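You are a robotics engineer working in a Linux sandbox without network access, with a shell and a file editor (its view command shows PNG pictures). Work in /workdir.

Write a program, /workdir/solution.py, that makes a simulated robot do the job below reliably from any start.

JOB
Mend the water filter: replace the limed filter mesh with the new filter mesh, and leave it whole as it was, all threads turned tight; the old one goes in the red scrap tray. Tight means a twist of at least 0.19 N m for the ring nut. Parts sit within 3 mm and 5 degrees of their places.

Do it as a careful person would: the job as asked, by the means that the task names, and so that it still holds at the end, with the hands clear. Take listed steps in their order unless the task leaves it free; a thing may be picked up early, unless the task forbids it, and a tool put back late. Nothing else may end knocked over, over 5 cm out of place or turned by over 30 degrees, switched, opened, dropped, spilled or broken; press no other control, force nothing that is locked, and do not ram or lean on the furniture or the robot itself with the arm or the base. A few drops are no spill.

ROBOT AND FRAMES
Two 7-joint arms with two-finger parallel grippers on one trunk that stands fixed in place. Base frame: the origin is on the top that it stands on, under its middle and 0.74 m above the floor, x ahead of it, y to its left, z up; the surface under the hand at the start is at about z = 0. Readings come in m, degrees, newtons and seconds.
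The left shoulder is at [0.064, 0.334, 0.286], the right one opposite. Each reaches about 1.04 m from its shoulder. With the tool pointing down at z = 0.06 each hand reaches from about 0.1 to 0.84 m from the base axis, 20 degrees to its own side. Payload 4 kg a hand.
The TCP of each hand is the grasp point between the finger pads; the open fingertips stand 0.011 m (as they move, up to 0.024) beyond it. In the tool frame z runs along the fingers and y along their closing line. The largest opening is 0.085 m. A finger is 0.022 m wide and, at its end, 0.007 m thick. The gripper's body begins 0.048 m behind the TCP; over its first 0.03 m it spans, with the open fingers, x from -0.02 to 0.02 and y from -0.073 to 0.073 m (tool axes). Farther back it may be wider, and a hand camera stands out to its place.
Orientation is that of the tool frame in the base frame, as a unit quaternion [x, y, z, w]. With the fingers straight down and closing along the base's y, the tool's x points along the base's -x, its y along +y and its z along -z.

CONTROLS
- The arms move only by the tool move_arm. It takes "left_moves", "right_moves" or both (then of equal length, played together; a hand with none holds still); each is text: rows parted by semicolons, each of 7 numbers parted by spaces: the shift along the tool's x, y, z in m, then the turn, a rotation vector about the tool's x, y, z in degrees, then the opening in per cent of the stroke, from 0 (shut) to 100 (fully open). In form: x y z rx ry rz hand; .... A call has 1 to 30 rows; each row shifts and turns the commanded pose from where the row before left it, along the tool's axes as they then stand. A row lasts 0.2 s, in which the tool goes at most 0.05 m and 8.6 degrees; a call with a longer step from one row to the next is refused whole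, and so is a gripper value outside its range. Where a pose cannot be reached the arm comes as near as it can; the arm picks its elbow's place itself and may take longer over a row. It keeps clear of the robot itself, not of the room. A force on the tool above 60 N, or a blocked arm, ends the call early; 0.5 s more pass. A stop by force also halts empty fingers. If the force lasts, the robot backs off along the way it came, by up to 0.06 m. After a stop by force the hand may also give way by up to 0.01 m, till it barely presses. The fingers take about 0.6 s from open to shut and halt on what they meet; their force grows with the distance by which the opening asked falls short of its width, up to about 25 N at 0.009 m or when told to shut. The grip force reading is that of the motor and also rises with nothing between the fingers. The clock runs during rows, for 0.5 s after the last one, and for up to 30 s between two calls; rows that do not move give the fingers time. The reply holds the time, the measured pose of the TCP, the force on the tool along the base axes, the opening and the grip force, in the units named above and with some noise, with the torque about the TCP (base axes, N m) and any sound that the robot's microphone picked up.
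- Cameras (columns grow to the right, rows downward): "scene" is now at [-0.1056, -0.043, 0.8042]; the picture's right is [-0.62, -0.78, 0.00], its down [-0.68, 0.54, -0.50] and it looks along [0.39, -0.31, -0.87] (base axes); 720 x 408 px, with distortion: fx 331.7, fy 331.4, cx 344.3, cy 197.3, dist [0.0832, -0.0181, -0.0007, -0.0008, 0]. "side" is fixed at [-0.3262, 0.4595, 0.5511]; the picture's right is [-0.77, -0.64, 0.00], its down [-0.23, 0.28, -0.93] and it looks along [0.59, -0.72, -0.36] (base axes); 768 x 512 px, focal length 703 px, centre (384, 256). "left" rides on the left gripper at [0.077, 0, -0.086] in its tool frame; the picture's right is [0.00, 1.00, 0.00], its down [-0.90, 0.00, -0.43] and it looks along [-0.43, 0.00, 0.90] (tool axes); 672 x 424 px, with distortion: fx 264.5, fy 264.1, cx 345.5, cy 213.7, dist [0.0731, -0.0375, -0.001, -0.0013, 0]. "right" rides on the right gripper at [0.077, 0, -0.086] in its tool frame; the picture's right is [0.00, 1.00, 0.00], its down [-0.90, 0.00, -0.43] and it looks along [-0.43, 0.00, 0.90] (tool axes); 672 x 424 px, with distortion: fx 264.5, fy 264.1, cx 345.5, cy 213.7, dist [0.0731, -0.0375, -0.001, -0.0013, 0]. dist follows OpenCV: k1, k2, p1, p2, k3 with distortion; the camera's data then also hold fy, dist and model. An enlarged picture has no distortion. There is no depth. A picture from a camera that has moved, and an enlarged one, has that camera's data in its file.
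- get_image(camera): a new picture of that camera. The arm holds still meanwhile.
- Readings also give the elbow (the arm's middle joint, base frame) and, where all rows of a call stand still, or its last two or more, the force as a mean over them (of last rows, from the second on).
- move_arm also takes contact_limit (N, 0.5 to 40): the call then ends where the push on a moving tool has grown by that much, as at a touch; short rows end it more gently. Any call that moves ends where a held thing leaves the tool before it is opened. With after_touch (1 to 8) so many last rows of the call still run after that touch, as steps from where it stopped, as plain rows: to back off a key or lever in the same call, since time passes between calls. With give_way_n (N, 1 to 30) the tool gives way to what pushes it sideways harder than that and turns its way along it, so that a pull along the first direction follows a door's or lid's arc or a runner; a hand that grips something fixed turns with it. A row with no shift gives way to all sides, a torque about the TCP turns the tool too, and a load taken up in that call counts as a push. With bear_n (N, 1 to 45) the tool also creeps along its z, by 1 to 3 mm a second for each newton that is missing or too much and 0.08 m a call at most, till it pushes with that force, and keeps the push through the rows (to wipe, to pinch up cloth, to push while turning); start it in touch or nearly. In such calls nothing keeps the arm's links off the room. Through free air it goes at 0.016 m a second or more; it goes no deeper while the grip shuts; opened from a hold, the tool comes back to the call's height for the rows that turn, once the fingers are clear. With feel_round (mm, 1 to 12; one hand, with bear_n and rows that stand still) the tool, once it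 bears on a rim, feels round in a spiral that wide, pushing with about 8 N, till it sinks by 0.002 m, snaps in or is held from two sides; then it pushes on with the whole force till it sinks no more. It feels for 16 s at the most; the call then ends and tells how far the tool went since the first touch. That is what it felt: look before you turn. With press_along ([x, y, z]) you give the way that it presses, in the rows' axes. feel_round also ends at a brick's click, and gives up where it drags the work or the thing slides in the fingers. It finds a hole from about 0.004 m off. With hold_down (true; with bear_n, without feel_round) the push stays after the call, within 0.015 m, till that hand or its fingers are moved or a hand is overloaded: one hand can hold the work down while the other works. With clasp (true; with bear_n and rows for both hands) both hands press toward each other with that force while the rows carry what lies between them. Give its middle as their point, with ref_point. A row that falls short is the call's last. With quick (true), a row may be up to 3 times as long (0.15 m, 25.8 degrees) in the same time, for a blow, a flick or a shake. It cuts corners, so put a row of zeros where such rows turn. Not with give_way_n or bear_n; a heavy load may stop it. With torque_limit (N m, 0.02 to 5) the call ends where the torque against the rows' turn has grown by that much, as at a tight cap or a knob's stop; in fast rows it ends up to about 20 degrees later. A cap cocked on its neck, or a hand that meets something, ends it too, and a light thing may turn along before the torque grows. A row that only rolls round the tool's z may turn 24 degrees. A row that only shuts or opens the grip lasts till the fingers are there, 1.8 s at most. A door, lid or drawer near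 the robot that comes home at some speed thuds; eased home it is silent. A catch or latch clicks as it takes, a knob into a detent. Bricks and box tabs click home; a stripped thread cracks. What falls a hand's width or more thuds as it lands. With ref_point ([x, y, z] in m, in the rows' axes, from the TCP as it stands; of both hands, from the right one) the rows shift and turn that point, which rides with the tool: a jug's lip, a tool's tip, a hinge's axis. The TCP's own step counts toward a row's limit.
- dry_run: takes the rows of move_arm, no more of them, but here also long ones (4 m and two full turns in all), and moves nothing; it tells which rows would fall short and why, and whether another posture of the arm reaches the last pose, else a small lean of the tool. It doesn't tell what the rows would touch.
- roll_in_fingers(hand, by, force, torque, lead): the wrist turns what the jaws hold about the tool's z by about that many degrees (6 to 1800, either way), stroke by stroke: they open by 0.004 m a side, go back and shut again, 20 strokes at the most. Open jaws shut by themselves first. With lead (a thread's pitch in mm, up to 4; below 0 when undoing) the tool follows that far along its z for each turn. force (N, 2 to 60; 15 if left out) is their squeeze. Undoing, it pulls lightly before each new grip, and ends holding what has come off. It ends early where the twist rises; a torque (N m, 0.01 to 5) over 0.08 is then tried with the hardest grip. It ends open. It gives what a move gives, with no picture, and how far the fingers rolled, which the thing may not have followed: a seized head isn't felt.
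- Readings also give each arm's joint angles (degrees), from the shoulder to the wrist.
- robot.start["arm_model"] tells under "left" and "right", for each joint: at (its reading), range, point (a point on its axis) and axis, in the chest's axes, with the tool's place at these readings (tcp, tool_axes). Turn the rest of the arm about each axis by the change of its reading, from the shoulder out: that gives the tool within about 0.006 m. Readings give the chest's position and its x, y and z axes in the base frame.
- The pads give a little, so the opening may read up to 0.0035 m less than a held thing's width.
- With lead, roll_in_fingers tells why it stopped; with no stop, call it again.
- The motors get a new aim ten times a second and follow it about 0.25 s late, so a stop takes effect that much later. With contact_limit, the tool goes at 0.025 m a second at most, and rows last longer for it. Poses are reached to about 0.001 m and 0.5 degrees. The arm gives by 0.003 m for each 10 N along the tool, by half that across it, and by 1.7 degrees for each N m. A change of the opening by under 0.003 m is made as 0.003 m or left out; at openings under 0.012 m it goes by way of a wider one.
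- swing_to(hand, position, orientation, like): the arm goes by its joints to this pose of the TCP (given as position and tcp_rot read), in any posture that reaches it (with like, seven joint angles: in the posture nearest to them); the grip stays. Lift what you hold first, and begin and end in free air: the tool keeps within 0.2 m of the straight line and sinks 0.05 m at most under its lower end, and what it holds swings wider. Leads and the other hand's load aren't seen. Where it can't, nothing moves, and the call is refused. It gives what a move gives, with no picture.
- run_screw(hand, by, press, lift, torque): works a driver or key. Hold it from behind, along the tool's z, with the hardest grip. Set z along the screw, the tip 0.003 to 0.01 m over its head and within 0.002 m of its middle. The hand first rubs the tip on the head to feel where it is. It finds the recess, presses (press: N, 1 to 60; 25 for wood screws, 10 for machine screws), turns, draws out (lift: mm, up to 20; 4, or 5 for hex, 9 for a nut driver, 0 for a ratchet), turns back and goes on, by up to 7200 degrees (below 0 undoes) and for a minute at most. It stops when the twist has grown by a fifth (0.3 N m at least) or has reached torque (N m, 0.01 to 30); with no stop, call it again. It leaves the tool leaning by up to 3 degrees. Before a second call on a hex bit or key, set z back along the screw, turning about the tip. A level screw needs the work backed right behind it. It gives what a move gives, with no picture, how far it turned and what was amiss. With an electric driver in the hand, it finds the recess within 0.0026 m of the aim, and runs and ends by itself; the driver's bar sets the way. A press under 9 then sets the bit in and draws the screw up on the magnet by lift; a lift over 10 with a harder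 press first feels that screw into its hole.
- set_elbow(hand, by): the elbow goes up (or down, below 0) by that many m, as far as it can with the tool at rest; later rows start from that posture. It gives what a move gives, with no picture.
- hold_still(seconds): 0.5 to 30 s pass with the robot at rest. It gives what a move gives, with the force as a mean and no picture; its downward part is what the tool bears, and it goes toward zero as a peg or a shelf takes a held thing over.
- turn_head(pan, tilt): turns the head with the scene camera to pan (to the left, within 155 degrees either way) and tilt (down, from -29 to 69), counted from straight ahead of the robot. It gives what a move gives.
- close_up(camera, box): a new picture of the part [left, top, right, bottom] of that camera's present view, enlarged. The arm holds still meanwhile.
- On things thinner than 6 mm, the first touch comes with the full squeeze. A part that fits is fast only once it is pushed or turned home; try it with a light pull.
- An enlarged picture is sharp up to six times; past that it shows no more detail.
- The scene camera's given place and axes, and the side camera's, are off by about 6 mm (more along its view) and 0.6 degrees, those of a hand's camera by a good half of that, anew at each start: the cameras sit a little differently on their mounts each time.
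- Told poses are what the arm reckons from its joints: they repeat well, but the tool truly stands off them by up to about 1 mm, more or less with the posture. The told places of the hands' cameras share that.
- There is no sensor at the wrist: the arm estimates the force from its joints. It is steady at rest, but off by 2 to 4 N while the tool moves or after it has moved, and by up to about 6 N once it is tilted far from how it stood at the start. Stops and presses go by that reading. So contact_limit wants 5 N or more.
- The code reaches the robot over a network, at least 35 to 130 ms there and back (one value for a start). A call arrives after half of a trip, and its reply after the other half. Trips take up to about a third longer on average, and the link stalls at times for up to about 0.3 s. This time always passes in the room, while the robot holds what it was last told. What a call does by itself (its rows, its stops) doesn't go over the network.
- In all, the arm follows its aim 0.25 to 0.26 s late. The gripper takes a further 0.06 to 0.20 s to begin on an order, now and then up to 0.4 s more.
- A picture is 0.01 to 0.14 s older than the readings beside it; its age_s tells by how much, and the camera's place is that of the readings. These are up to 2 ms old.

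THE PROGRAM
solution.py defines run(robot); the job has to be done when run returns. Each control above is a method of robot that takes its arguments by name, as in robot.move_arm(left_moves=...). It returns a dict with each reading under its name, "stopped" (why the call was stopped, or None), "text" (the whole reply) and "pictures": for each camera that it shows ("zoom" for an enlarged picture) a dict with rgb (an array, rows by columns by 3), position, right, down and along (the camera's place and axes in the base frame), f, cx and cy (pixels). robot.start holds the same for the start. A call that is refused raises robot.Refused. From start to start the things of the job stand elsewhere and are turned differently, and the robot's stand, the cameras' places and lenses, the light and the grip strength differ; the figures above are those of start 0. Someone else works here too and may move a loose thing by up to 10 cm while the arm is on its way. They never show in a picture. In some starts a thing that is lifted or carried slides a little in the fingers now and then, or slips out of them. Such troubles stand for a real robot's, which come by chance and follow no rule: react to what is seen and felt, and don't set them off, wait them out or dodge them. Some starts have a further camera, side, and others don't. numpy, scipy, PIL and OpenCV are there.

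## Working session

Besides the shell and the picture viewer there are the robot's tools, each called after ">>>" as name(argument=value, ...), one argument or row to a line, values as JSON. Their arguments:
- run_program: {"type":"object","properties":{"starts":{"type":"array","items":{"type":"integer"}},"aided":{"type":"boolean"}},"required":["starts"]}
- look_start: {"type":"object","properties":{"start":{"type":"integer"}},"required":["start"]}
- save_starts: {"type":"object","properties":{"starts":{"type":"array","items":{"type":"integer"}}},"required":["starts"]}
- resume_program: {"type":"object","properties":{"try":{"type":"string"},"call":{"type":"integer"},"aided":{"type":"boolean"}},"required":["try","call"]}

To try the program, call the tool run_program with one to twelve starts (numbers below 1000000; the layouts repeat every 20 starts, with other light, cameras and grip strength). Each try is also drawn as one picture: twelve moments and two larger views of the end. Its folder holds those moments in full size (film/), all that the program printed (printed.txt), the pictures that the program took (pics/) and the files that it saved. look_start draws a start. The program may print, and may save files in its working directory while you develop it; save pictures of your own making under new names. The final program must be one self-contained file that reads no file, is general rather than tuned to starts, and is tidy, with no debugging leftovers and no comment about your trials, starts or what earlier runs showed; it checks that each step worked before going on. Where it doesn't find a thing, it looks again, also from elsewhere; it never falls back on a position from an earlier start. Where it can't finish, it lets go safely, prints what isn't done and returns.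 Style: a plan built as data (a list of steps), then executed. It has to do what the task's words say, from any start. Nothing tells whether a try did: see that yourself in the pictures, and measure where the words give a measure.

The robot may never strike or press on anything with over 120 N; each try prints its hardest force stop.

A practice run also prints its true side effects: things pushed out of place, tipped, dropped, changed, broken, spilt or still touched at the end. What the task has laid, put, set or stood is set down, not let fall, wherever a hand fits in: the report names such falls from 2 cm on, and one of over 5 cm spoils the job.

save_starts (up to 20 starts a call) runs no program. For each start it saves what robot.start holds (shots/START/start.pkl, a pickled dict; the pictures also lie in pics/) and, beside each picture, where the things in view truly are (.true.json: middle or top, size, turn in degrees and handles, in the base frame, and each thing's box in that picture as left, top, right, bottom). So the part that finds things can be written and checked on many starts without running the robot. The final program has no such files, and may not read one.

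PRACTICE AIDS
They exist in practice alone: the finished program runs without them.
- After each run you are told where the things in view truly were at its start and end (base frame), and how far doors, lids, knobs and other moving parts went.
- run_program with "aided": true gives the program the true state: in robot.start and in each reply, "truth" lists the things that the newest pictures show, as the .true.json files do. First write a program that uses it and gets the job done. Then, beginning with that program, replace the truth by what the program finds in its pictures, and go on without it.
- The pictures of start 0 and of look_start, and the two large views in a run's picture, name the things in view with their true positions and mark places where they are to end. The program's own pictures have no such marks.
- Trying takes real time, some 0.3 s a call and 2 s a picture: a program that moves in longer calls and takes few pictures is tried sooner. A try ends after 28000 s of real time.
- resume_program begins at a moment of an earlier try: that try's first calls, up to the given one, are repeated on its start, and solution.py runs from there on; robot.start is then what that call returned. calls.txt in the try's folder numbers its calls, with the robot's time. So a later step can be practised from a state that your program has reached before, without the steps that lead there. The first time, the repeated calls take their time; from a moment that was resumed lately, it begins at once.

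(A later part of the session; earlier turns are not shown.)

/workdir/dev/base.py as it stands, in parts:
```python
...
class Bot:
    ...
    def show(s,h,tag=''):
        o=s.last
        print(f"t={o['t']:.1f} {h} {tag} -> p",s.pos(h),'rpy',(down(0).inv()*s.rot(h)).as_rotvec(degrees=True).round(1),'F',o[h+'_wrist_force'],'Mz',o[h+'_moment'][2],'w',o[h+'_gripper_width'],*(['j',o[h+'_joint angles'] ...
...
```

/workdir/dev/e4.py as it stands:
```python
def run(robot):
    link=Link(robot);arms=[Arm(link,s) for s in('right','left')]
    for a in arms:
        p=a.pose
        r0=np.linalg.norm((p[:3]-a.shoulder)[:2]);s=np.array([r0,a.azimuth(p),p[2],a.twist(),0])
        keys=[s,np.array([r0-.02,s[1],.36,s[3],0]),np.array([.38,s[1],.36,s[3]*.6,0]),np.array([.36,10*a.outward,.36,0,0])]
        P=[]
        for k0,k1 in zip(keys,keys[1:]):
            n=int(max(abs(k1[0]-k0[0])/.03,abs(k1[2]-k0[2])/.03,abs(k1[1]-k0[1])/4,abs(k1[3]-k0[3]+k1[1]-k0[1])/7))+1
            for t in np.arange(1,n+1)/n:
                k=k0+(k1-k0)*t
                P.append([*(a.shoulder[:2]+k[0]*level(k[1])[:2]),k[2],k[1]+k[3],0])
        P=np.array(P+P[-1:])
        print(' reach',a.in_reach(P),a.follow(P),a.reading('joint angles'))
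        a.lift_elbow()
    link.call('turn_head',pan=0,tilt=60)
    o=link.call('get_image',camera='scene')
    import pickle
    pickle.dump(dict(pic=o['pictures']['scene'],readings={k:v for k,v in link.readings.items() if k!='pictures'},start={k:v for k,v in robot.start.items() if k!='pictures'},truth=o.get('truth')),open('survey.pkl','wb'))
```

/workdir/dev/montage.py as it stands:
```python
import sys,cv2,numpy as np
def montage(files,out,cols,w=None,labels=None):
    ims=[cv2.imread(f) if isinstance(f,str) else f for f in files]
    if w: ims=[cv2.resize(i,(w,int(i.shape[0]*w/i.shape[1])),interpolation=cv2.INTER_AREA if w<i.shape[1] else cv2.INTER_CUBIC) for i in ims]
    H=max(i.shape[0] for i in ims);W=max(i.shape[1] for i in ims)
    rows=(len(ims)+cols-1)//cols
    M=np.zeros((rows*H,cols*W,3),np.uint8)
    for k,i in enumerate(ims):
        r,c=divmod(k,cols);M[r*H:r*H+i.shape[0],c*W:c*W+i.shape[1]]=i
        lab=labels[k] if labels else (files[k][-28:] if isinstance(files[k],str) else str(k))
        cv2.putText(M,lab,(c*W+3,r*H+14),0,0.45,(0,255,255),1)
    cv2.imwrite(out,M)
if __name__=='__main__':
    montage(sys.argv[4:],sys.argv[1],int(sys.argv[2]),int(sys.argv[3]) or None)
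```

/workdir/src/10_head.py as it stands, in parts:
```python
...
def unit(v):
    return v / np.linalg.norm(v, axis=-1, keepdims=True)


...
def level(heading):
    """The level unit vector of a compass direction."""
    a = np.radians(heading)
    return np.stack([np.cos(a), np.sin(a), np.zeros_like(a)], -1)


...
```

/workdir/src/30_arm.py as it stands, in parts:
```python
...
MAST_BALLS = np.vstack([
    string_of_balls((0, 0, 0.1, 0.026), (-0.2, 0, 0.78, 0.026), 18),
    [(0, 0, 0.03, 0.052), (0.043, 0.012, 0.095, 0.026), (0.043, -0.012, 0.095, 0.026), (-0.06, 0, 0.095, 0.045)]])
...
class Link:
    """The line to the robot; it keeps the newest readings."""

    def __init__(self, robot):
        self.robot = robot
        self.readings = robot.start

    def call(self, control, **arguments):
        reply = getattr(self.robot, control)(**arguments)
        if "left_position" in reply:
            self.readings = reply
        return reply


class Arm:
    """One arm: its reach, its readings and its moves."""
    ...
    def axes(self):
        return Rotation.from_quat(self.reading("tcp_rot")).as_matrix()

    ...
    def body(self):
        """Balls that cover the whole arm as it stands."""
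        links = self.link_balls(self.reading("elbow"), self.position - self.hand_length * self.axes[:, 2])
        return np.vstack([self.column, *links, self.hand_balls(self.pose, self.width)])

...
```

>>> run_program(
  starts=[0,2,4,6,8,12,14,15,18,19],
  aided=true,
)

```text
start 0: the program ran to its end; ended at 15 s after 6 calls; force stops 0; side effects: none; picture: runs/011_start0/film.png
truly, at the start (base frame, m): new filter mesh middle [0.35, -0.174, 0.027], turned -91.0 degrees; filter bowl middle [0.215, -0.2, 0.079], turned -90.0 degrees; ring nut middle [0.215, -0.2, 0.052], turned -90.0 degrees; limed filter mesh middle [0.215, -0.2, 0.07], turned -90.0 degrees; red scrap tray top [0.23, -0.39, 0.004], turned -90.0 degrees; leaflet middle [0.501, 0.066, 0.133], turned -84.0 degrees; scrap tray middle [0.23, -0.39, 0.018], turned -90.0 degrees; filter head middle [0.215, -0.2, 0.032], turned -90.0 degrees
truly, at the end (base frame, m): new filter mesh middle [0.35, -0.174, 0.027], turned -91.0 degrees; filter bowl middle [0.215, -0.2, 0.079], turned -90.0 degrees; ring nut middle [0.215, -0.2, 0.052], turned -90.0 degrees; limed filter mesh middle [0.215, -0.2, 0.07], turned -90.0 degrees; red scrap tray top [0.23, -0.39, 0.004], turned -90.0 degrees; scrap tray middle [0.23, -0.39, 0.018], turned -90.0 degrees; flange nut middle [0.615, 0.417, 0.009], turned -93.0 degrees; flange nut middle [0.616, 0.464, 0.009], turned -87.0 degrees; parts bin middle [0.665, 0.44, 0.035], turned -91.0 degrees; filter head middle [0.215, -0.2, 0.032], turned -90.0 degrees; hex bolt middle [0.619, 0.549, 0.01], turned -83.0 degrees; leaflet middle [0.501, 0.066, 0.133], turned -84.0 degrees; flange nut middle [0.666, 0.463, 0.009], turned -93.0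 degrees
 reach True True [-8.1  6.6  2.4 89.7 -0.3 83.9  0.6]
 reach True True [26.5  7.2 42.8 90.6 -5.1 84.3  6.7]

start 2: the program ran to its end; ended at 15 s after 6 calls; force stops 0; side effects: none; picture: runs/011_start2/film.png
truly, at the start (base frame, m): new filter mesh middle [0.292, 0.05, 0.027], turned -5.0 degrees; filter bowl middle [0.215, -0.2, 0.079], turned -90.0 degrees; ring nut middle [0.215, -0.2, 0.052], turned -90.0 degrees; limed filter mesh middle [0.215, -0.2, 0.07], turned -90.0 degrees; red scrap tray top [0.23, -0.39, 0.004], turned -90.0 degrees; leaflet middle [0.598, 0.04, 0.133], turned -95.0 degrees; scrap tray middle [0.23, -0.39, 0.018], turned -90.0 degrees; filter head middle [0.215, -0.2, 0.032], turned -90.0 degrees
truly, at the end (base frame, m): new filter mesh middle [0.292, 0.05, 0.027], turned -5.0 degrees; filter bowl middle [0.215, -0.2, 0.079], turned -90.0 degrees; ring nut middle [0.215, -0.2, 0.052], turned -90.0 degrees; limed filter mesh middle [0.215, -0.2, 0.07], turned -90.0 degrees; red scrap tray top [0.23, -0.39, 0.004], turned -90.0 degrees; scrap tray middle [0.23, -0.39, 0.018], turned -90.0 degrees; flange nut middle [0.616, 0.464, 0.009], turned -87.0 degrees; parts bin middle [0.665, 0.44, 0.035], turned -91.0 degrees; filter head middle [0.215, -0.2, 0.032], turned -90.0 degrees; hex bolt middle [0.619, 0.549, 0.01], turned -83.0 degrees; flange nut middle [0.666, 0.463, 0.009], turned -93.0 degrees
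 reach True True [ 4.4  6.3 16.8 90.2 -1.9 83.8  2.6]
 reach True True [11.4  6.3 24.7 90.5 -2.6 83.9  3.2]

start 4: the program ran to its end; ended at 16 s after 7 calls; force stops 0; side effects: none; picture: runs/011_start4/film.png
truly, at the start (base frame, m): new filter mesh middle [0.095, -0.095, 0.027], turned -156.0 degrees; filter bowl middle [0.165, -0.2, 0.079], turned -90.0 degrees; ring nut middle [0.165, -0.2, 0.052], turned -90.0 degrees; limed filter mesh middle [0.165, -0.2, 0.07], turned -90.0 degrees; red scrap tray top [0.18, -0.39, 0.004], turned -90.0 degrees; leaflet middle [0.51, 0.026, 0.133], turned -101.0 degrees; scrap tray middle [0.18, -0.39, 0.018], turned -90.0 degrees; filter head middle [0.165, -0.2, 0.032], turned -90.0 degrees
truly, at the end (base frame, m): new filter mesh middle [0.095, -0.095, 0.027], turned -156.0 degrees; filter bowl middle [0.165, -0.2, 0.079], turned -90.0 degrees; ring nut middle [0.165, -0.2, 0.052], turned -90.0 degrees; limed filter mesh middle [0.165, -0.2, 0.07], turned -90.0 degrees; red scrap tray top [0.18, -0.39, 0.004], turned -90.0 degrees; flange nut middle [0.565, 0.465, 0.009], turned -87.0 degrees; parts bin middle [0.615, 0.44, 0.035], turned -91.0 degrees; flange nut middle [0.615, 0.464, 0.009], turned -93.0 degrees; scrap tray middle [0.18, -0.39, 0.018], turned -90.0 degrees; hex bolt middle [0.563, 0.596, 0.01], turned -92.0 degrees; parts bin middle [0.615, 0.575, 0.035], turned -88.0 degrees
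 reach True True [-34.5   8.1 -28.5  89.1   3.9  83.8  -4.1]
 reach True True [23.7  6.7 39.3 90.8 -4.4 83.9  5.7]

start 6: the program ran to its end; ended at 15 s after 6 calls; force stops 0; side effects: none; picture: runs/011_start6/film.png
truly, at the start (base frame, m): new filter mesh middle [0.272, 0.135, 0.027], turned -127.0 degrees; filter bowl middle [0.215, -0.25, 0.079], turned -90.0 degrees; ring nut middle [0.215, -0.25, 0.052], turned -90.0 degrees; limed filter mesh middle [0.215, -0.25, 0.07], turned -90.0 degrees; red scrap tray top [0.23, -0.44, 0.004], turned -90.0 degrees; leaflet middle [0.559, 0.091, 0.133], turned -102.0 degrees; scrap tray middle [0.23, -0.44, 0.018], turned -90.0 degrees; filter head middle [0.215, -0.25, 0.032], turned -90.0 degrees
truly, at the end (base frame, m): new filter mesh middle [0.272, 0.135, 0.027], turned -127.0 degrees; filter bowl middle [0.215, -0.25, 0.079], turned -90.0 degrees; ring nut middle [0.215, -0.25, 0.052], turned -90.0 degrees; limed filter mesh middle [0.215, -0.25, 0.07], turned -90.0 degrees; red scrap tray top [0.23, -0.44, 0.004], turned -90.0 degrees; scrap tray middle [0.23, -0.44, 0.018], turned -90.0 degrees; flange nut middle [0.616, 0.414, 0.009], turned -87.0 degrees; filter head middle [0.215, -0.25, 0.032], turned -90.0 degrees; hex bolt middle [0.619, 0.499, 0.01], turned -83.0 degrees; parts bin middle [0.665, 0.39, 0.035], turned -91.0 degrees; leaflet middle [0.559, 0.091, 0.133], turned -102.0 degrees; flange nut middle [0.666, 0.413, 0.009], turned -93.0 degrees; hex bolt middle [0.614, 0.546, 0.01], turned -93.0 degrees; parts bin middle [0.665, 0.525, 0.035], turned -88.0 degrees
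 reach True True [ 7.8  6.3 20.8 90.3 -2.5 83.8  3.1]
 reach True True [26.7  6.9 42.9 90.9 -4.9 84.   6.7]

start 8: the program ran to its end; ended at 16 s after 8 calls; force stops 0; side effects: none; picture: runs/011_start8/film.png
truly, at the start (base frame, m): new filter mesh middle [0.056, 0.108, 0.027], turned 95.0 degrees; filter bowl middle [0.165, -0.1, 0.079], turned -90.0 degrees; ring nut middle [0.165, -0.1, 0.052], turned -90.0 degrees; limed filter mesh middle [0.165, -0.1, 0.07], turned -90.0 degrees; red scrap tray top [0.18, -0.29, 0.004], turned -90.0 degrees; leaflet middle [0.477, 0.083, 0.133], turned -72.0 degrees; scrap tray middle [0.18, -0.29, 0.018], turned -90.0 degrees
truly, at the end (base frame, m): new filter mesh middle [0.056, 0.108, 0.027], turned 95.0 degrees; filter bowl middle [0.165, -0.1, 0.079], turned -90.0 degrees; ring nut middle [0.165, -0.1, 0.052], turned -90.0 degrees; limed filter mesh middle [0.165, -0.1, 0.07], turned -90.0 degrees; red scrap tray top [0.18, -0.29, 0.004], turned -90.0 degrees; flange nut middle [0.565, 0.517, 0.009], turned -93.0 degrees; flange nut middle [0.565, 0.565, 0.009], turned -87.0 degrees; leaflet middle [0.477, 0.083, 0.133], turned -72.0 degrees; parts bin middle [0.615, 0.54, 0.035], turned -91.0 degrees; scrap tray middle [0.18, -0.29, 0.018], turned -90.0 degrees; flange nut middle [0.615, 0.564, 0.009], turned -93.0 degrees
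 reach True True [22.4  6.5 37.3 91.  -3.9 83.7  5.1]
 reach True True [11.7  6.4 25.1 90.3 -2.8 84.1  3.3]

start 12: the program ran to its end; ended at 16 s after 8 calls; force stops 0; side effects: none; picture: runs/011_start12/film.png
truly, at the start (base frame, m): new filter mesh middle [0.166, 0.184, 0.027], turned -121.0 degrees; filter bowl middle [0.165, -0.1, 0.079], turned -90.0 degrees; ring nut middle [0.165, -0.1, 0.052], turned -90.0 degrees; limed filter mesh middle [0.165, -0.1, 0.07], turned -90.0 degrees; red scrap tray top [0.18, -0.29, 0.004], turned -90.0 degrees; leaflet middle [0.429, 0.118, 0.133], turned -71.0 degrees; scrap tray middle [0.18, -0.29, 0.018], turned -90.0 degrees
truly, at the end (base frame, m): new filter mesh middle [0.166, 0.184, 0.027], turned -121.0 degrees; filter bowl middle [0.165, -0.1, 0.079], turned -90.0 degrees; ring nut middle [0.165, -0.1, 0.052], turned -90.0 degrees; limed filter mesh middle [0.165, -0.1, 0.07], turned -90.0 degrees; red scrap tray top [0.18, -0.29, 0.004], turned -90.0 degrees; leaflet middle [0.429, 0.118, 0.133], turned -71.0 degrees; flange nut middle [0.565, 0.565, 0.009], turned -87.0 degrees; parts bin middle [0.615, 0.54, 0.035], turned -91.0 degrees; scrap tray middle [0.18, -0.29, 0.018], turned -90.0 degrees; flange nut middle [0.615, 0.564, 0.009], turned -93.0 degrees
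 reach True True [27.2  7.  43.3 90.8 -4.9 84.2  6.5]
 reach True True [ 6.6  6.2 19.  90.3 -1.8 83.8  2.4]

start 14: the program ran to its end; ended at 15 s after 7 calls; force stops 0; side effects: none; picture: runs/011_start14/film.png
truly, at the start (base frame, m): new filter mesh middle [0.15, 0.066, 0.027], turned -50.0 degrees; filter bowl middle [0.215, -0.05, 0.079], turned -90.0 degrees; ring nut middle [0.215, -0.05, 0.052], turned -90.0 degrees; limed filter mesh middle [0.215, -0.05, 0.07], turned -90.0 degrees; red scrap tray top [0.23, -0.24, 0.004], turned -90.0 degrees; leaflet middle [0.499, 0.198, 0.133], turned -86.0 degrees; scrap tray middle [0.23, -0.24, 0.018], turned -90.0 degrees; filter head middle [0.215, -0.05, 0.032], turned -90.0 degrees
truly, at the end (base frame, m): new filter mesh middle [0.15, 0.066, 0.027], turned -50.0 degrees; filter bowl middle [0.215, -0.05, 0.079], turned -90.0 degrees; ring nut middle [0.215, -0.05, 0.052], turned -90.0 degrees; limed filter mesh middle [0.215, -0.05, 0.07], turned -90.0 degrees; red scrap tray top [0.23, -0.24, 0.004], turned -90.0 degrees; leaflet middle [0.499, 0.198, 0.133], turned -86.0 degrees; scrap tray middle [0.23, -0.24, 0.018], turned -90.0 degrees
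 reach True True [15.8  6.4 29.9 90.5 -3.3 83.9  4.3]
 reach True True [12.3  6.3 25.8 90.5 -2.8 83.9  3.5]

start 15: the program ran to its end; ended at 16 s after 7 calls; force stops 0; side effects: none; picture: runs/011_start15/film.png
truly, at the start (base frame, m): new filter mesh middle [0.188, 0.024, 0.027], turned 109.0 degrees; filter bowl middle [0.165, -0.2, 0.079], turned -90.0 degrees; ring nut middle [0.165, -0.2, 0.052], turned -90.0 degrees; limed filter mesh middle [0.165, -0.2, 0.07], turned -90.0 degrees; red scrap tray top [0.18, -0.39, 0.004], turned -90.0 degrees; leaflet middle [0.467, 0.115, 0.133], turned -74.0 degrees; scrap tray middle [0.18, -0.39, 0.018], turned -90.0 degrees; filter head middle [0.165, -0.2, 0.032], turned -90.0 degrees
truly, at the end (base frame, m): new filter mesh middle [0.188, 0.024, 0.027], turned 109.0 degrees; filter bowl middle [0.165, -0.2, 0.079], turned -90.0 degrees; ring nut middle [0.165, -0.2, 0.052], turned -90.0 degrees; limed filter mesh middle [0.165, -0.2, 0.07], turned -90.0 degrees; red scrap tray top [0.18, -0.39, 0.004], turned -90.0 degrees; flange nut middle [0.565, 0.465, 0.009], turned -87.0 degrees; leaflet middle [0.467, 0.115, 0.133], turned -74.0 degrees; parts bin middle [0.615, 0.44, 0.035], turned -91.0 degrees; flange nut middle [0.615, 0.464, 0.009], turned -93.0 degrees; hex bolt middle [0.568, 0.549, 0.01], turned -83.0 degrees; scrap tray middle [0.18, -0.39, 0.018], turned -90.0 degrees; hex bolt middle [0.563, 0.596, 0.01], turned -92.0 degrees; parts bin middle [0.615, 0.575, 0.035], turned -88.0 degrees
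 reach True True [-30.3   7.8 -23.3  89.    3.   84.   -3.1]
 reach True True [ 8.2  6.2 20.9 90.4 -2.1 83.7  2.6]

start 18: the program ran to its end; ended at 15 s after 7 calls; force stops 0; side effects: none; picture: runs/011_start18/film.png
truly, at the start (base frame, m): new filter mesh middle [0.061, 0.242, 0.027], turned 145.0 degrees; filter bowl middle [0.215, -0.05, 0.079], turned -90.0 degrees; ring nut middle [0.215, -0.05, 0.052], turned -90.0 degrees; limed filter mesh middle [0.215, -0.05, 0.07], turned -90.0 degrees; red scrap tray top [0.23, -0.24, 0.004], turned -90.0 degrees; leaflet middle [0.502, 0.194, 0.133], turned -98.0 degrees; scrap tray middle [0.23, -0.24, 0.018], turned -90.0 degrees; filter head middle [0.215, -0.05, 0.032], turned -90.0 degrees
truly, at the end (base frame, m): new filter mesh middle [0.061, 0.242, 0.027], turned 145.0 degrees; filter bowl middle [0.215, -0.05, 0.079], turned -90.0 degrees; ring nut middle [0.215, -0.05, 0.052], turned -90.0 degrees; limed filter mesh middle [0.215, -0.05, 0.07], turned -90.0 degrees; red scrap tray top [0.23, -0.24, 0.004], turned -90.0 degrees; leaflet middle [0.502, 0.194, 0.133], turned -98.0 degrees; scrap tray middle [0.23, -0.24, 0.018], turned -90.0 degrees
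 reach True True [20.1  6.8 34.9 90.6 -3.8 84.   5. ]
 reach True True [-6.4  6.4  4.6 90.  -0.8 83.8  1. ]

start 19: the program ran to its end; ended at 14 s after 6 calls; force stops 0; side effects: none; picture: runs/011_start19/film.png
truly, at the start (base frame, m): new filter mesh middle [0.063, 0.236, 0.027], turned -167.0 degrees; filter bowl middle [0.215, -0.15, 0.079], turned -90.0 degrees; ring nut middle [0.215, -0.15, 0.052], turned -90.0 degrees; limed filter mesh middle [0.215, -0.15, 0.07], turned -90.0 degrees; red scrap tray top [0.23, -0.34, 0.004], turned -90.0 degrees; leaflet middle [0.534, 0.1, 0.133], turned -76.0 degrees; scrap tray middle [0.23, -0.34, 0.018], turned -90.0 degrees; filter head middle [0.215, -0.15, 0.032], turned -90.0 degrees
truly, at the end (base frame, m): new filter mesh middle [0.063, 0.236, 0.027], turned -167.0 degrees; filter bowl middle [0.215, -0.15, 0.079], turned -90.0 degrees; ring nut middle [0.215, -0.15, 0.052], turned -90.0 degrees; limed filter mesh middle [0.215, -0.15, 0.07], turned -90.0 degrees; red scrap tray top [0.23, -0.34, 0.004], turned -90.0 degrees; scrap tray middle [0.23, -0.34, 0.018], turned -90.0 degrees; leaflet middle [0.534, 0.1, 0.133], turned -76.0 degrees; parts bin middle [0.665, 0.49, 0.035], turned -91.0 degrees; flange nut middle [0.666, 0.513, 0.009], turned -93.0 degrees
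 reach True True [-2.5  6.5  8.8 89.8 -1.  83.9  1.5]
 reach True True [11.2  6.2 24.7 90.5 -2.7 83.8  3.6]
```

```bash
cd /workdir; python3 dev/montage.py view/a.png 3 640 $(ls runs/01[01]_*/pics/*scene.png | grep -v 000_)
```

```text
(no output)
```

View /workdir/view/a.png

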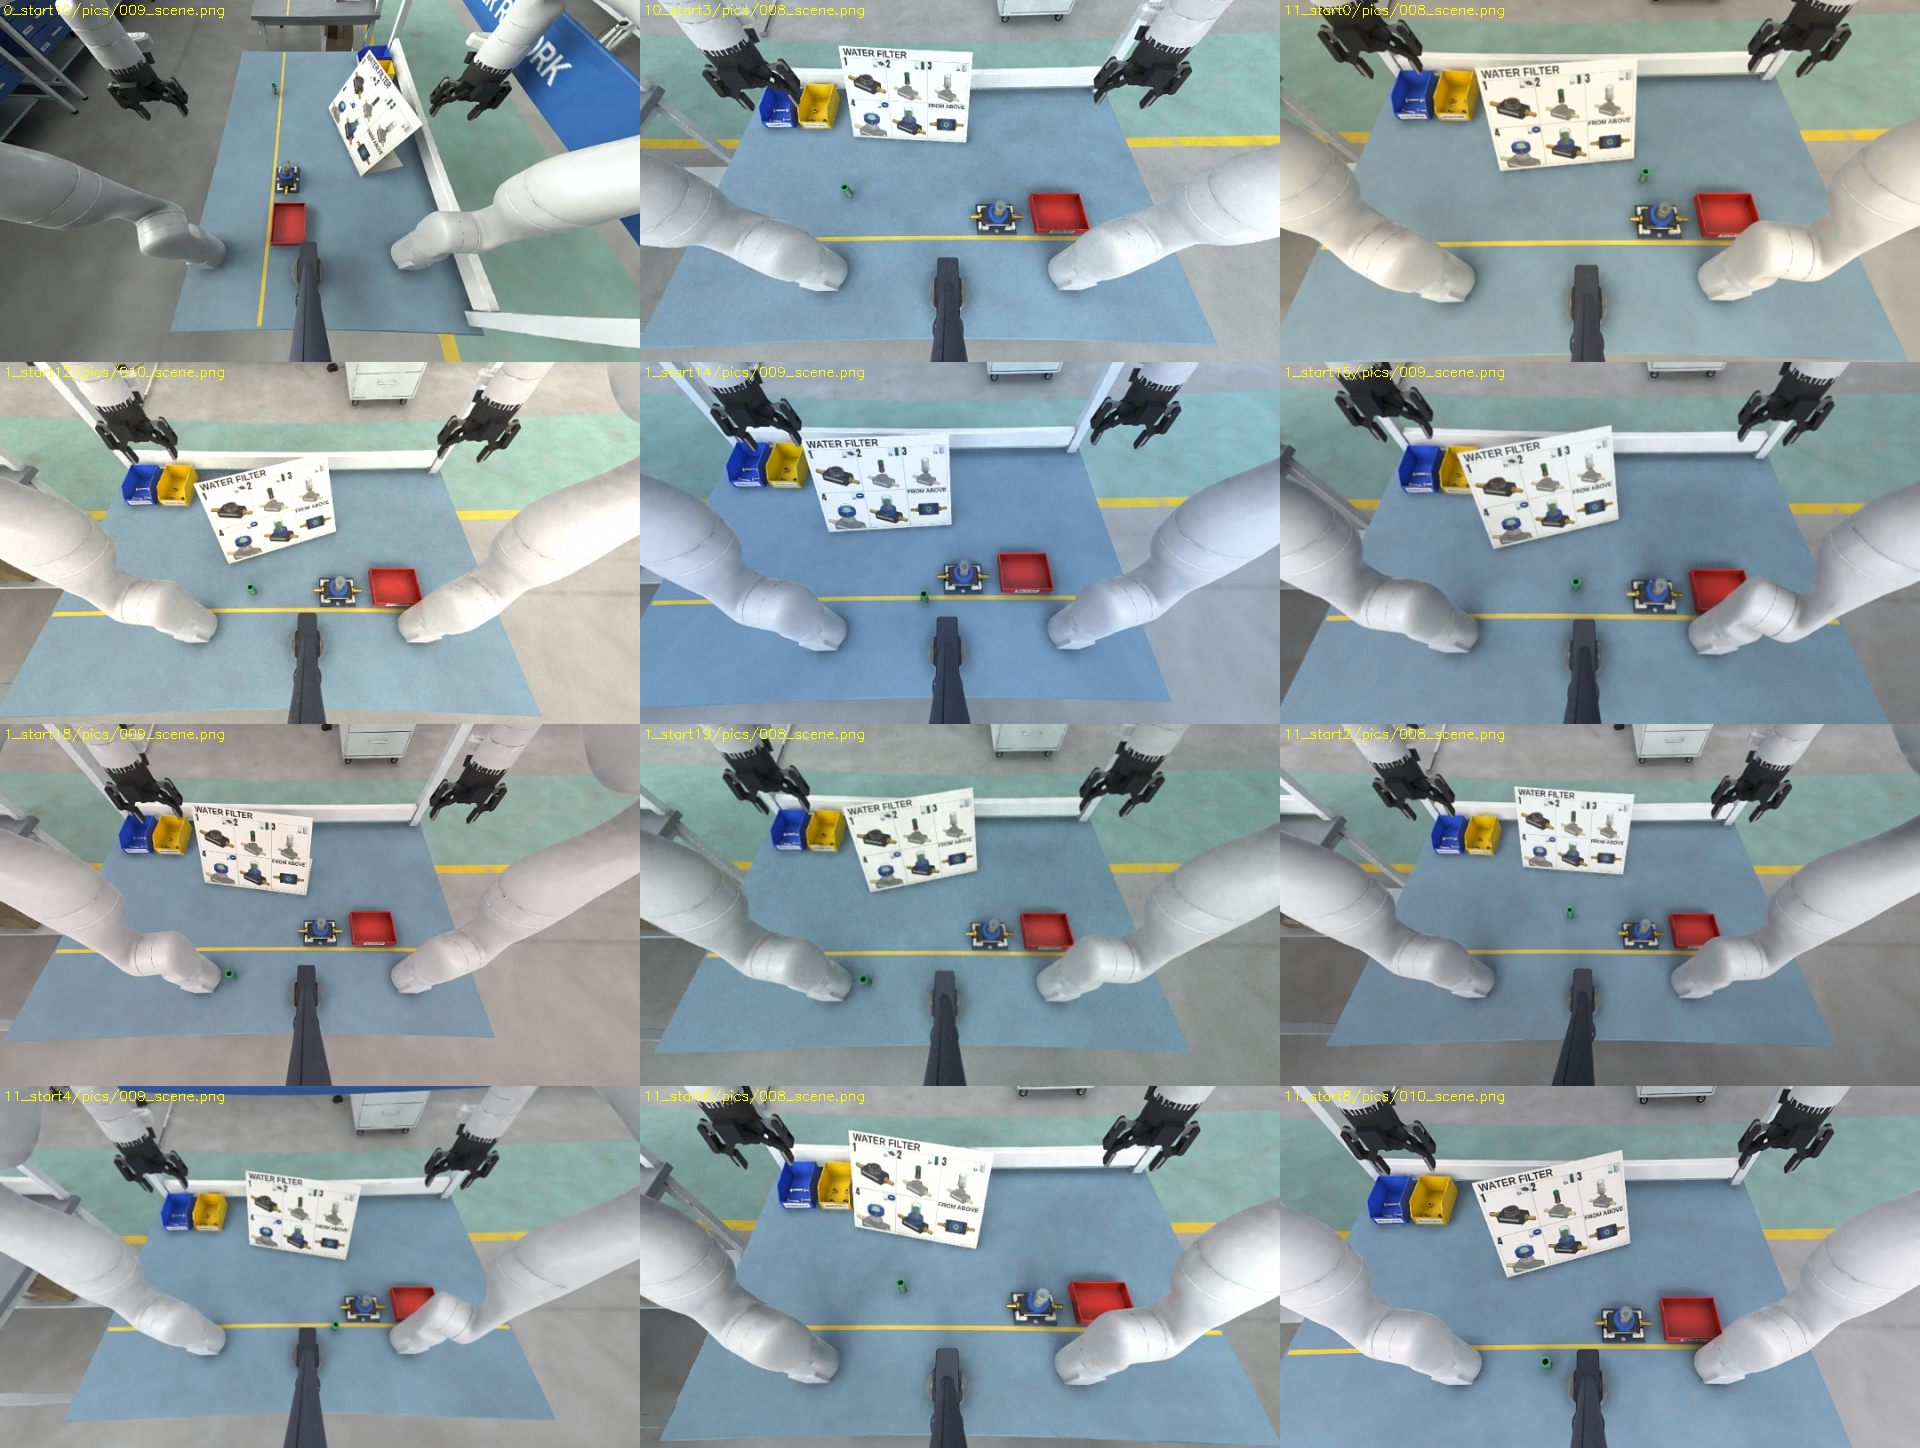

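```bash
cd /workdir; cat > src/20_picture.py <<'E'

# ---------------------------------------------------------------------------- pictures

class Picture:
    """A picture with its camera; mount is the camera's error: shift and turn, in its own axes."""

    def __init__(self, data, mount=np.zeros(6)):
        self.data = data
        self.rgb = np.asarray(data["rgb"], np.float32)
        self.size = np.array(self.rgb.shape[1::-1])
        self.focal = np.array([data["f"], data.get("fy", data["f"])])
        self.centre = np.array([data["cx"], data["cy"]])
        self.dist = np.array(data.get("dist", np.zeros(5)), float)
        self.remount(mount)

    def remount(self, mount):
        told = np.column_stack([self.data["right"], self.data["down"], self.data["along"]])
        self.origin = self.data["position"] + told @ mount[:3]
        self.axes = told @ Rotation.from_rotvec(mount[3:]).as_matrix()

    def project(self, points):
        local = (points - self.origin) @ self.axes
        flat = local[..., :2] / np.maximum(local[..., 2:], 1e-3)
        x, y = flat[..., 0], flat[..., 1]
        k1, k2, p1, p2, _ = self.dist
        r2 = np.minimum(x * x + y * y, 2.5)
        gain = 1 + r2 * (k1 + k2 * r2)
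        bent = np.stack([x * gain + 2 * p1 * x * y + p2 * (r2 + 2 * x * x),
                         y * gain + 2 * p2 * x * y + p1 * (r2 + 2 * y * y)], -1)
        return self.centre - 0.5 + self.focal * bent

    def on_level(self, pixels, z):
        """The points at height z that these pixels show."""
        flat = (np.reshape(pixels, (-1, 1, 2)) + 0.5 - self.centre) / self.focal
        flat = cv2.undistortPoints(flat.astype(np.float64), np.eye(3), self.dist)[:, 0]
        rays = np.column_stack([flat, np.ones(len(flat))]) @ self.axes.T
        points = self.origin + rays * ((z - self.origin[2]) / np.minimum(rays[:, 2:], -1e-3))
        return points.reshape(np.shape(pixels)[:-1] + (3,))

    def pixel_size(self, point):
        """How many metres a pixel spans at this point."""
        return float((point - self.origin) @ self.axes[:, 2] / self.focal[0])

    def shows(self, pixels):
        return np.all((pixels >= 1) & (pixels <= self.size - 2), axis=-1)

    def cover(self, balls, margin=0.0):
        """A mask of the pixels that these balls hide."""
        mask = np.zeros(self.rgb.shape[:2], np.uint8)
        shell = unit(np.array([(x, y, z) for x in (-1, 0, 1) for y in (-1, 0, 1) for z in (-1, 0, 1) if x or y or z], float))
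        for ball in balls:
            if (ball[:3] - self.origin) @ self.axes[:, 2] > ball[3] + margin + 0.01:
                pixels = self.project(ball[:3] + (1.05 * ball[3] + margin) * shell)
                cv2.fillConvexPoly(mask, cv2.convexHull(np.clip(pixels, -5000, 5000).round().astype(np.int32)), 1)
        return mask > 0

    def logs(self, blur):
        """The logarithms of red, green and blue: in them, light and colour cast are plain offsets."""
        return np.log(cv2.GaussianBlur(self.rgb, (0, 0), blur) + 10.0)


def sample(image, pixels):
    """The values of an image, of one channel or several, at pixels between its own."""
    flat = np.clip(pixels.reshape(-1, 2), -10, 10000).astype(np.float32)
    rows = np.vstack([flat, np.zeros((-len(flat) % 1024, 2), np.float32)]).reshape(-1, 1024, 2)
    values = cv2.remap(image.astype(np.float32, copy=False), rows, None, cv2.INTER_LINEAR, borderMode=cv2.BORDER_REPLICATE)
    return values.reshape((-1,) + image.shape[2:])[:len(flat)].reshape(pixels.shape[:-1] + image.shape[2:])


def hue(logs, colour):
    """How strongly each pixel has the colour; the bench is near 0 and the colour itself near 1."""
    red, green, blue = np.moveaxis(logs, -1, 0)
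    return {"blue": lambda: (blue - 0.5 * (red + green) - 0.25) / 0.6,
            "green": lambda: (green - np.maximum(red, blue) + 0.12) / 0.65,
            "red": lambda: (red - np.maximum(green, blue) + 0.2) / 0.9,
            "beige": lambda: (np.minimum(red, green + 0.2) - blue + 0.3) / 0.75}[colour]()


def disc(radius):
    return cv2.getStructuringElement(cv2.MORPH_ELLIPSE, (2 * int(radius) + 1,) * 2)


class BenchView:
    """A picture of the whole bench, sorted into bare bench, the robot, and things."""

    def __init__(self, picture, robot_balls):
        self.picture = picture
        self.robot = picture.cover(robot_balls, 0.012)
        logs = picture.logs(1.0)
        probes = picture.project(np.array([(x, y, 0.0) for x in np.linspace(0.0, 0.45, 19) for y in np.linspace(-0.3, 0.3, 25)]))
        probes = probes[picture.shows(probes)]
        bench = np.median(sample(logs, probes), axis=0)
        self.logs = picture.logs(0.7) - bench + np.log([125.0, 155.0, 175.0])
        shade = (logs - bench).mean(axis=-1)
        tint = np.linalg.norm(logs - bench - shade[..., None], axis=-1)
        self.plain = (tint < 0.085) & (shade > -0.55) & (shade < 0.35)
        # Painted lines and small parts do not break the bench up.
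        cell = picture.pixel_size(np.array([0.2, 0.0, 0.0]))
        solid = cv2.morphologyEx(self.plain.astype(np.uint8), cv2.MORPH_OPEN, disc(0.008 / cell))
        labels, _ = ndimage.label(cv2.morphologyEx(solid, cv2.MORPH_CLOSE, disc(0.018 / cell)))
        hits = np.bincount(labels[probes[:, 1].astype(int), probes[:, 0].astype(int)])
        hits[0] = 0
        self.bare = np.isin(labels, np.flatnonzero(hits > 0.05 * len(probes)))
        self.plain &= self.bare

    def patches(self, colour, z, areas, reach):
        """The points at height z of patches of a colour that have bench round them, the likeliest first."""
        labels, count = ndimage.label(cv2.morphologyEx((hue(self.logs, colour) > 0.5).astype(np.uint8), cv2.MORPH_CLOSE, disc(2)))
        found = []
        for label in range(1, count + 1):
            pixels = np.argwhere(labels == label)[:, ::-1].astype(float)
            points = self.picture.on_level(pixels, z)
            middle = np.median(points, axis=0)
            area = len(pixels) * self.picture.pixel_size(middle) ** 2
            if not areas[0] < area < areas[1] or np.linalg.norm(middle[:2]) > 1.3:
                continue
            ring = self.picture.project(middle + reach * level(np.arange(0.0, 360.0, 10.0)))
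            open_view = self.picture.shows(ring) & (sample(self.robot, ring) < 0.5)
            share = sample(self.bare, ring)[open_view].sum() / max(open_view.sum(), 6)
            if share > 0.4:
                found.append((share * np.sqrt(area), points))
        return [points for _, points in sorted(found, key=lambda item: -item[0])]

E
cat > dev/t_scene.py <<'E'
import sys,glob,pickle,json
exec(open('src/10_head.py').read()+open('src/20_picture.py').read()+open('src/30_arm.py').read())
sys.path.insert(0,'dev');from montage import montage
np.set_printoptions(precision=3,suppress=True)
class R: pass
items=[]
for f in sorted(glob.glob('runs/*/survey.pkl')):
    d=pickle.load(open(f,'rb'));items.append((f,d['pic'],d['start'],d['readings'],d['truth']))
if len(sys.argv)>1:
  items=[]
  for f in sorted(glob.glob('shots/*/start.pkl')):
    d=pickle.load(open(f,'rb'));items.append((f,d['pictures']['scene'],d,d,json.load(open(f[:-9]+'pics/000_scene.true.json'))['things']))
ims=[];labs=[]
for f,pic,start,rd,tr in items:
    r=R();r.start=start;link=Link(r);link.readings=rd
    arms=[Arm(link,s) for s in('left','right')]
    P=Picture(pic);v=BenchView(P,np.vstack([a.body() for a in arms]+[MAST_BALLS]))
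    T={t['name']:np.array(t.get('centre',t.get('top'))) for t in tr}
    out=[]
    for col,z,ar,re,n in(('blue',.055,(6e-4,5e-3),.1,'ring nut'),('green',.04,(8e-5,1.8e-3),.045,'new filter mesh'),('red',.02,(3e-3,4e-2),.125,'scrap tray')):
        ps=v.patches(col,z,ar,re)
        out.append((len(ps),None if not ps or n not in T else ((ps[0].mean(0)-T[n])[:2]*1e3).round().astype(int).tolist()))
    print(f,out)
    im=pic['rgb'][:,:,::-1].copy();im[~v.bare]//=3;im[v.bare&~v.plain]=(255,0,255);im[v.robot,2]=160;ims.append(im);labs.append(f)
montage(ims[:24],'view/a.png',4,480,labs[:24])
E
python3 dev/t_scene.py 1; python3 dev/t_scene.py
```

```text
shots/0/start.pkl [(1, [-9, 5]), (1, [8, -1]), (1, [11, 7])]
shots/1/start.pkl [(1, [-11, 8]), (1, [1, 1]), (1, [1, 6])]
shots/10/start.pkl [(1, [-13, -14]), (1, [20, -14]), (1, [-2, -14])]
shots/11/start.pkl [(1, [-10, 0]), (1, [-1, -6]), (1, [10, -1])]
shots/12/start.pkl [(1, [-22, 3]), (1, [-7, 4]), (1, [-9, -1])]
shots/13/start.pkl [(1, [-12, -5]), (1, [0, -7]), (1, [1, -12])]
shots/14/start.pkl [(2, [-9, -1]), (1, [4, -4]), (1, [4, -3])]
shots/15/start.pkl [(1, [-1, 3]), (1, [14, 1]), (1, [25, 17])]
shots/16/start.pkl [(1, [-21, -4]), (1, [-7, -8]), (1, [-9, -4])]
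shots/17/start.pkl [(1, [-7, 8]), (1, [7, 10]), (1, [6, 4])]
shots/18/start.pkl [(1, [-1, 8]), (1, [13, 5]), (1, [10, 3])]
shots/19/start.pkl [(1, [-5, 7]), (1, [7, 12]), (1, [8, -3])]
shots/2/start.pkl [(1, [0, 8]), (1, [17, 7]), (1, [20, 12])]
shots/3/start.pkl [(1, [-13, 1]), (1, [-2, -1]), (1, [-2, -9])]
shots/4/start.pkl [(1, [-15, 5]), (1, [-4, -4]), (1, [13, 27])]
shots/5/start.pkl [(1, [-4, -3]), (1, [10, -7]), (1, [8, -6])]
shots/6/start.pkl [(1, [-15, 6]), (1, [2, -4]), (1, [8, 8])]
shots/7/start.pkl [(1, [-22, 4]), (1, [-9, -1]), (1, [-8, 0])]
shots/8/start.pkl [(2, [-15, 1]), (1, [-4, -6]), (1, [-3, -2])]
shots/9/start.pkl [(1, [-2, -2]), (1, [12, -8]), (1, [15, -6])]
runs/010_start10/survey.pkl [(1, [-19, -7]), (1, [14, -8]), (1, None)]
runs/010_start3/survey.pkl [(1, [-15, 1]), (1, [-3, 0]), (1, [-4, -8])]
runs/011_start0/survey.pkl [(1, [-9, 3]), (1, [8, -4]), (1, [7, -1])]
runs/011_start12/survey.pkl [(1, [-21, -2]), (1, [-9, -2]), (1, [-11, -9])]
runs/011_start14/survey.pkl [(1, [-7, 0]), (1, [7, -3]), (1, [6, -3])]
runs/011_start15/survey.pkl [(1, [-6, 9]), (1, [10, 5]), (1, [18, 16])]
runs/011_start18/survey.pkl [(1, [0, 3]), (1, [14, 0]), (1, [12, -1])]
runs/011_start19/survey.pkl [(1, [-4, 7]), (1, [6, 11]), (1, [7, -3])]
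runs/011_start2/survey.pkl [(1, [-5, 15]), (1, [10, 10]), (1, [10, 9])]
runs/011_start4/survey.pkl [(1, [-7, 5]), (1, [3, -3]), (1, [18, 15])]
runs/011_start6/survey.pkl [(1, [-12, 6]), (1, [3, -4]), (1, [7, 7])]
runs/011_start8/survey.pkl [(1, [-14, 1]), (1, [-2, -6]), (1, [-4, -2])]
```

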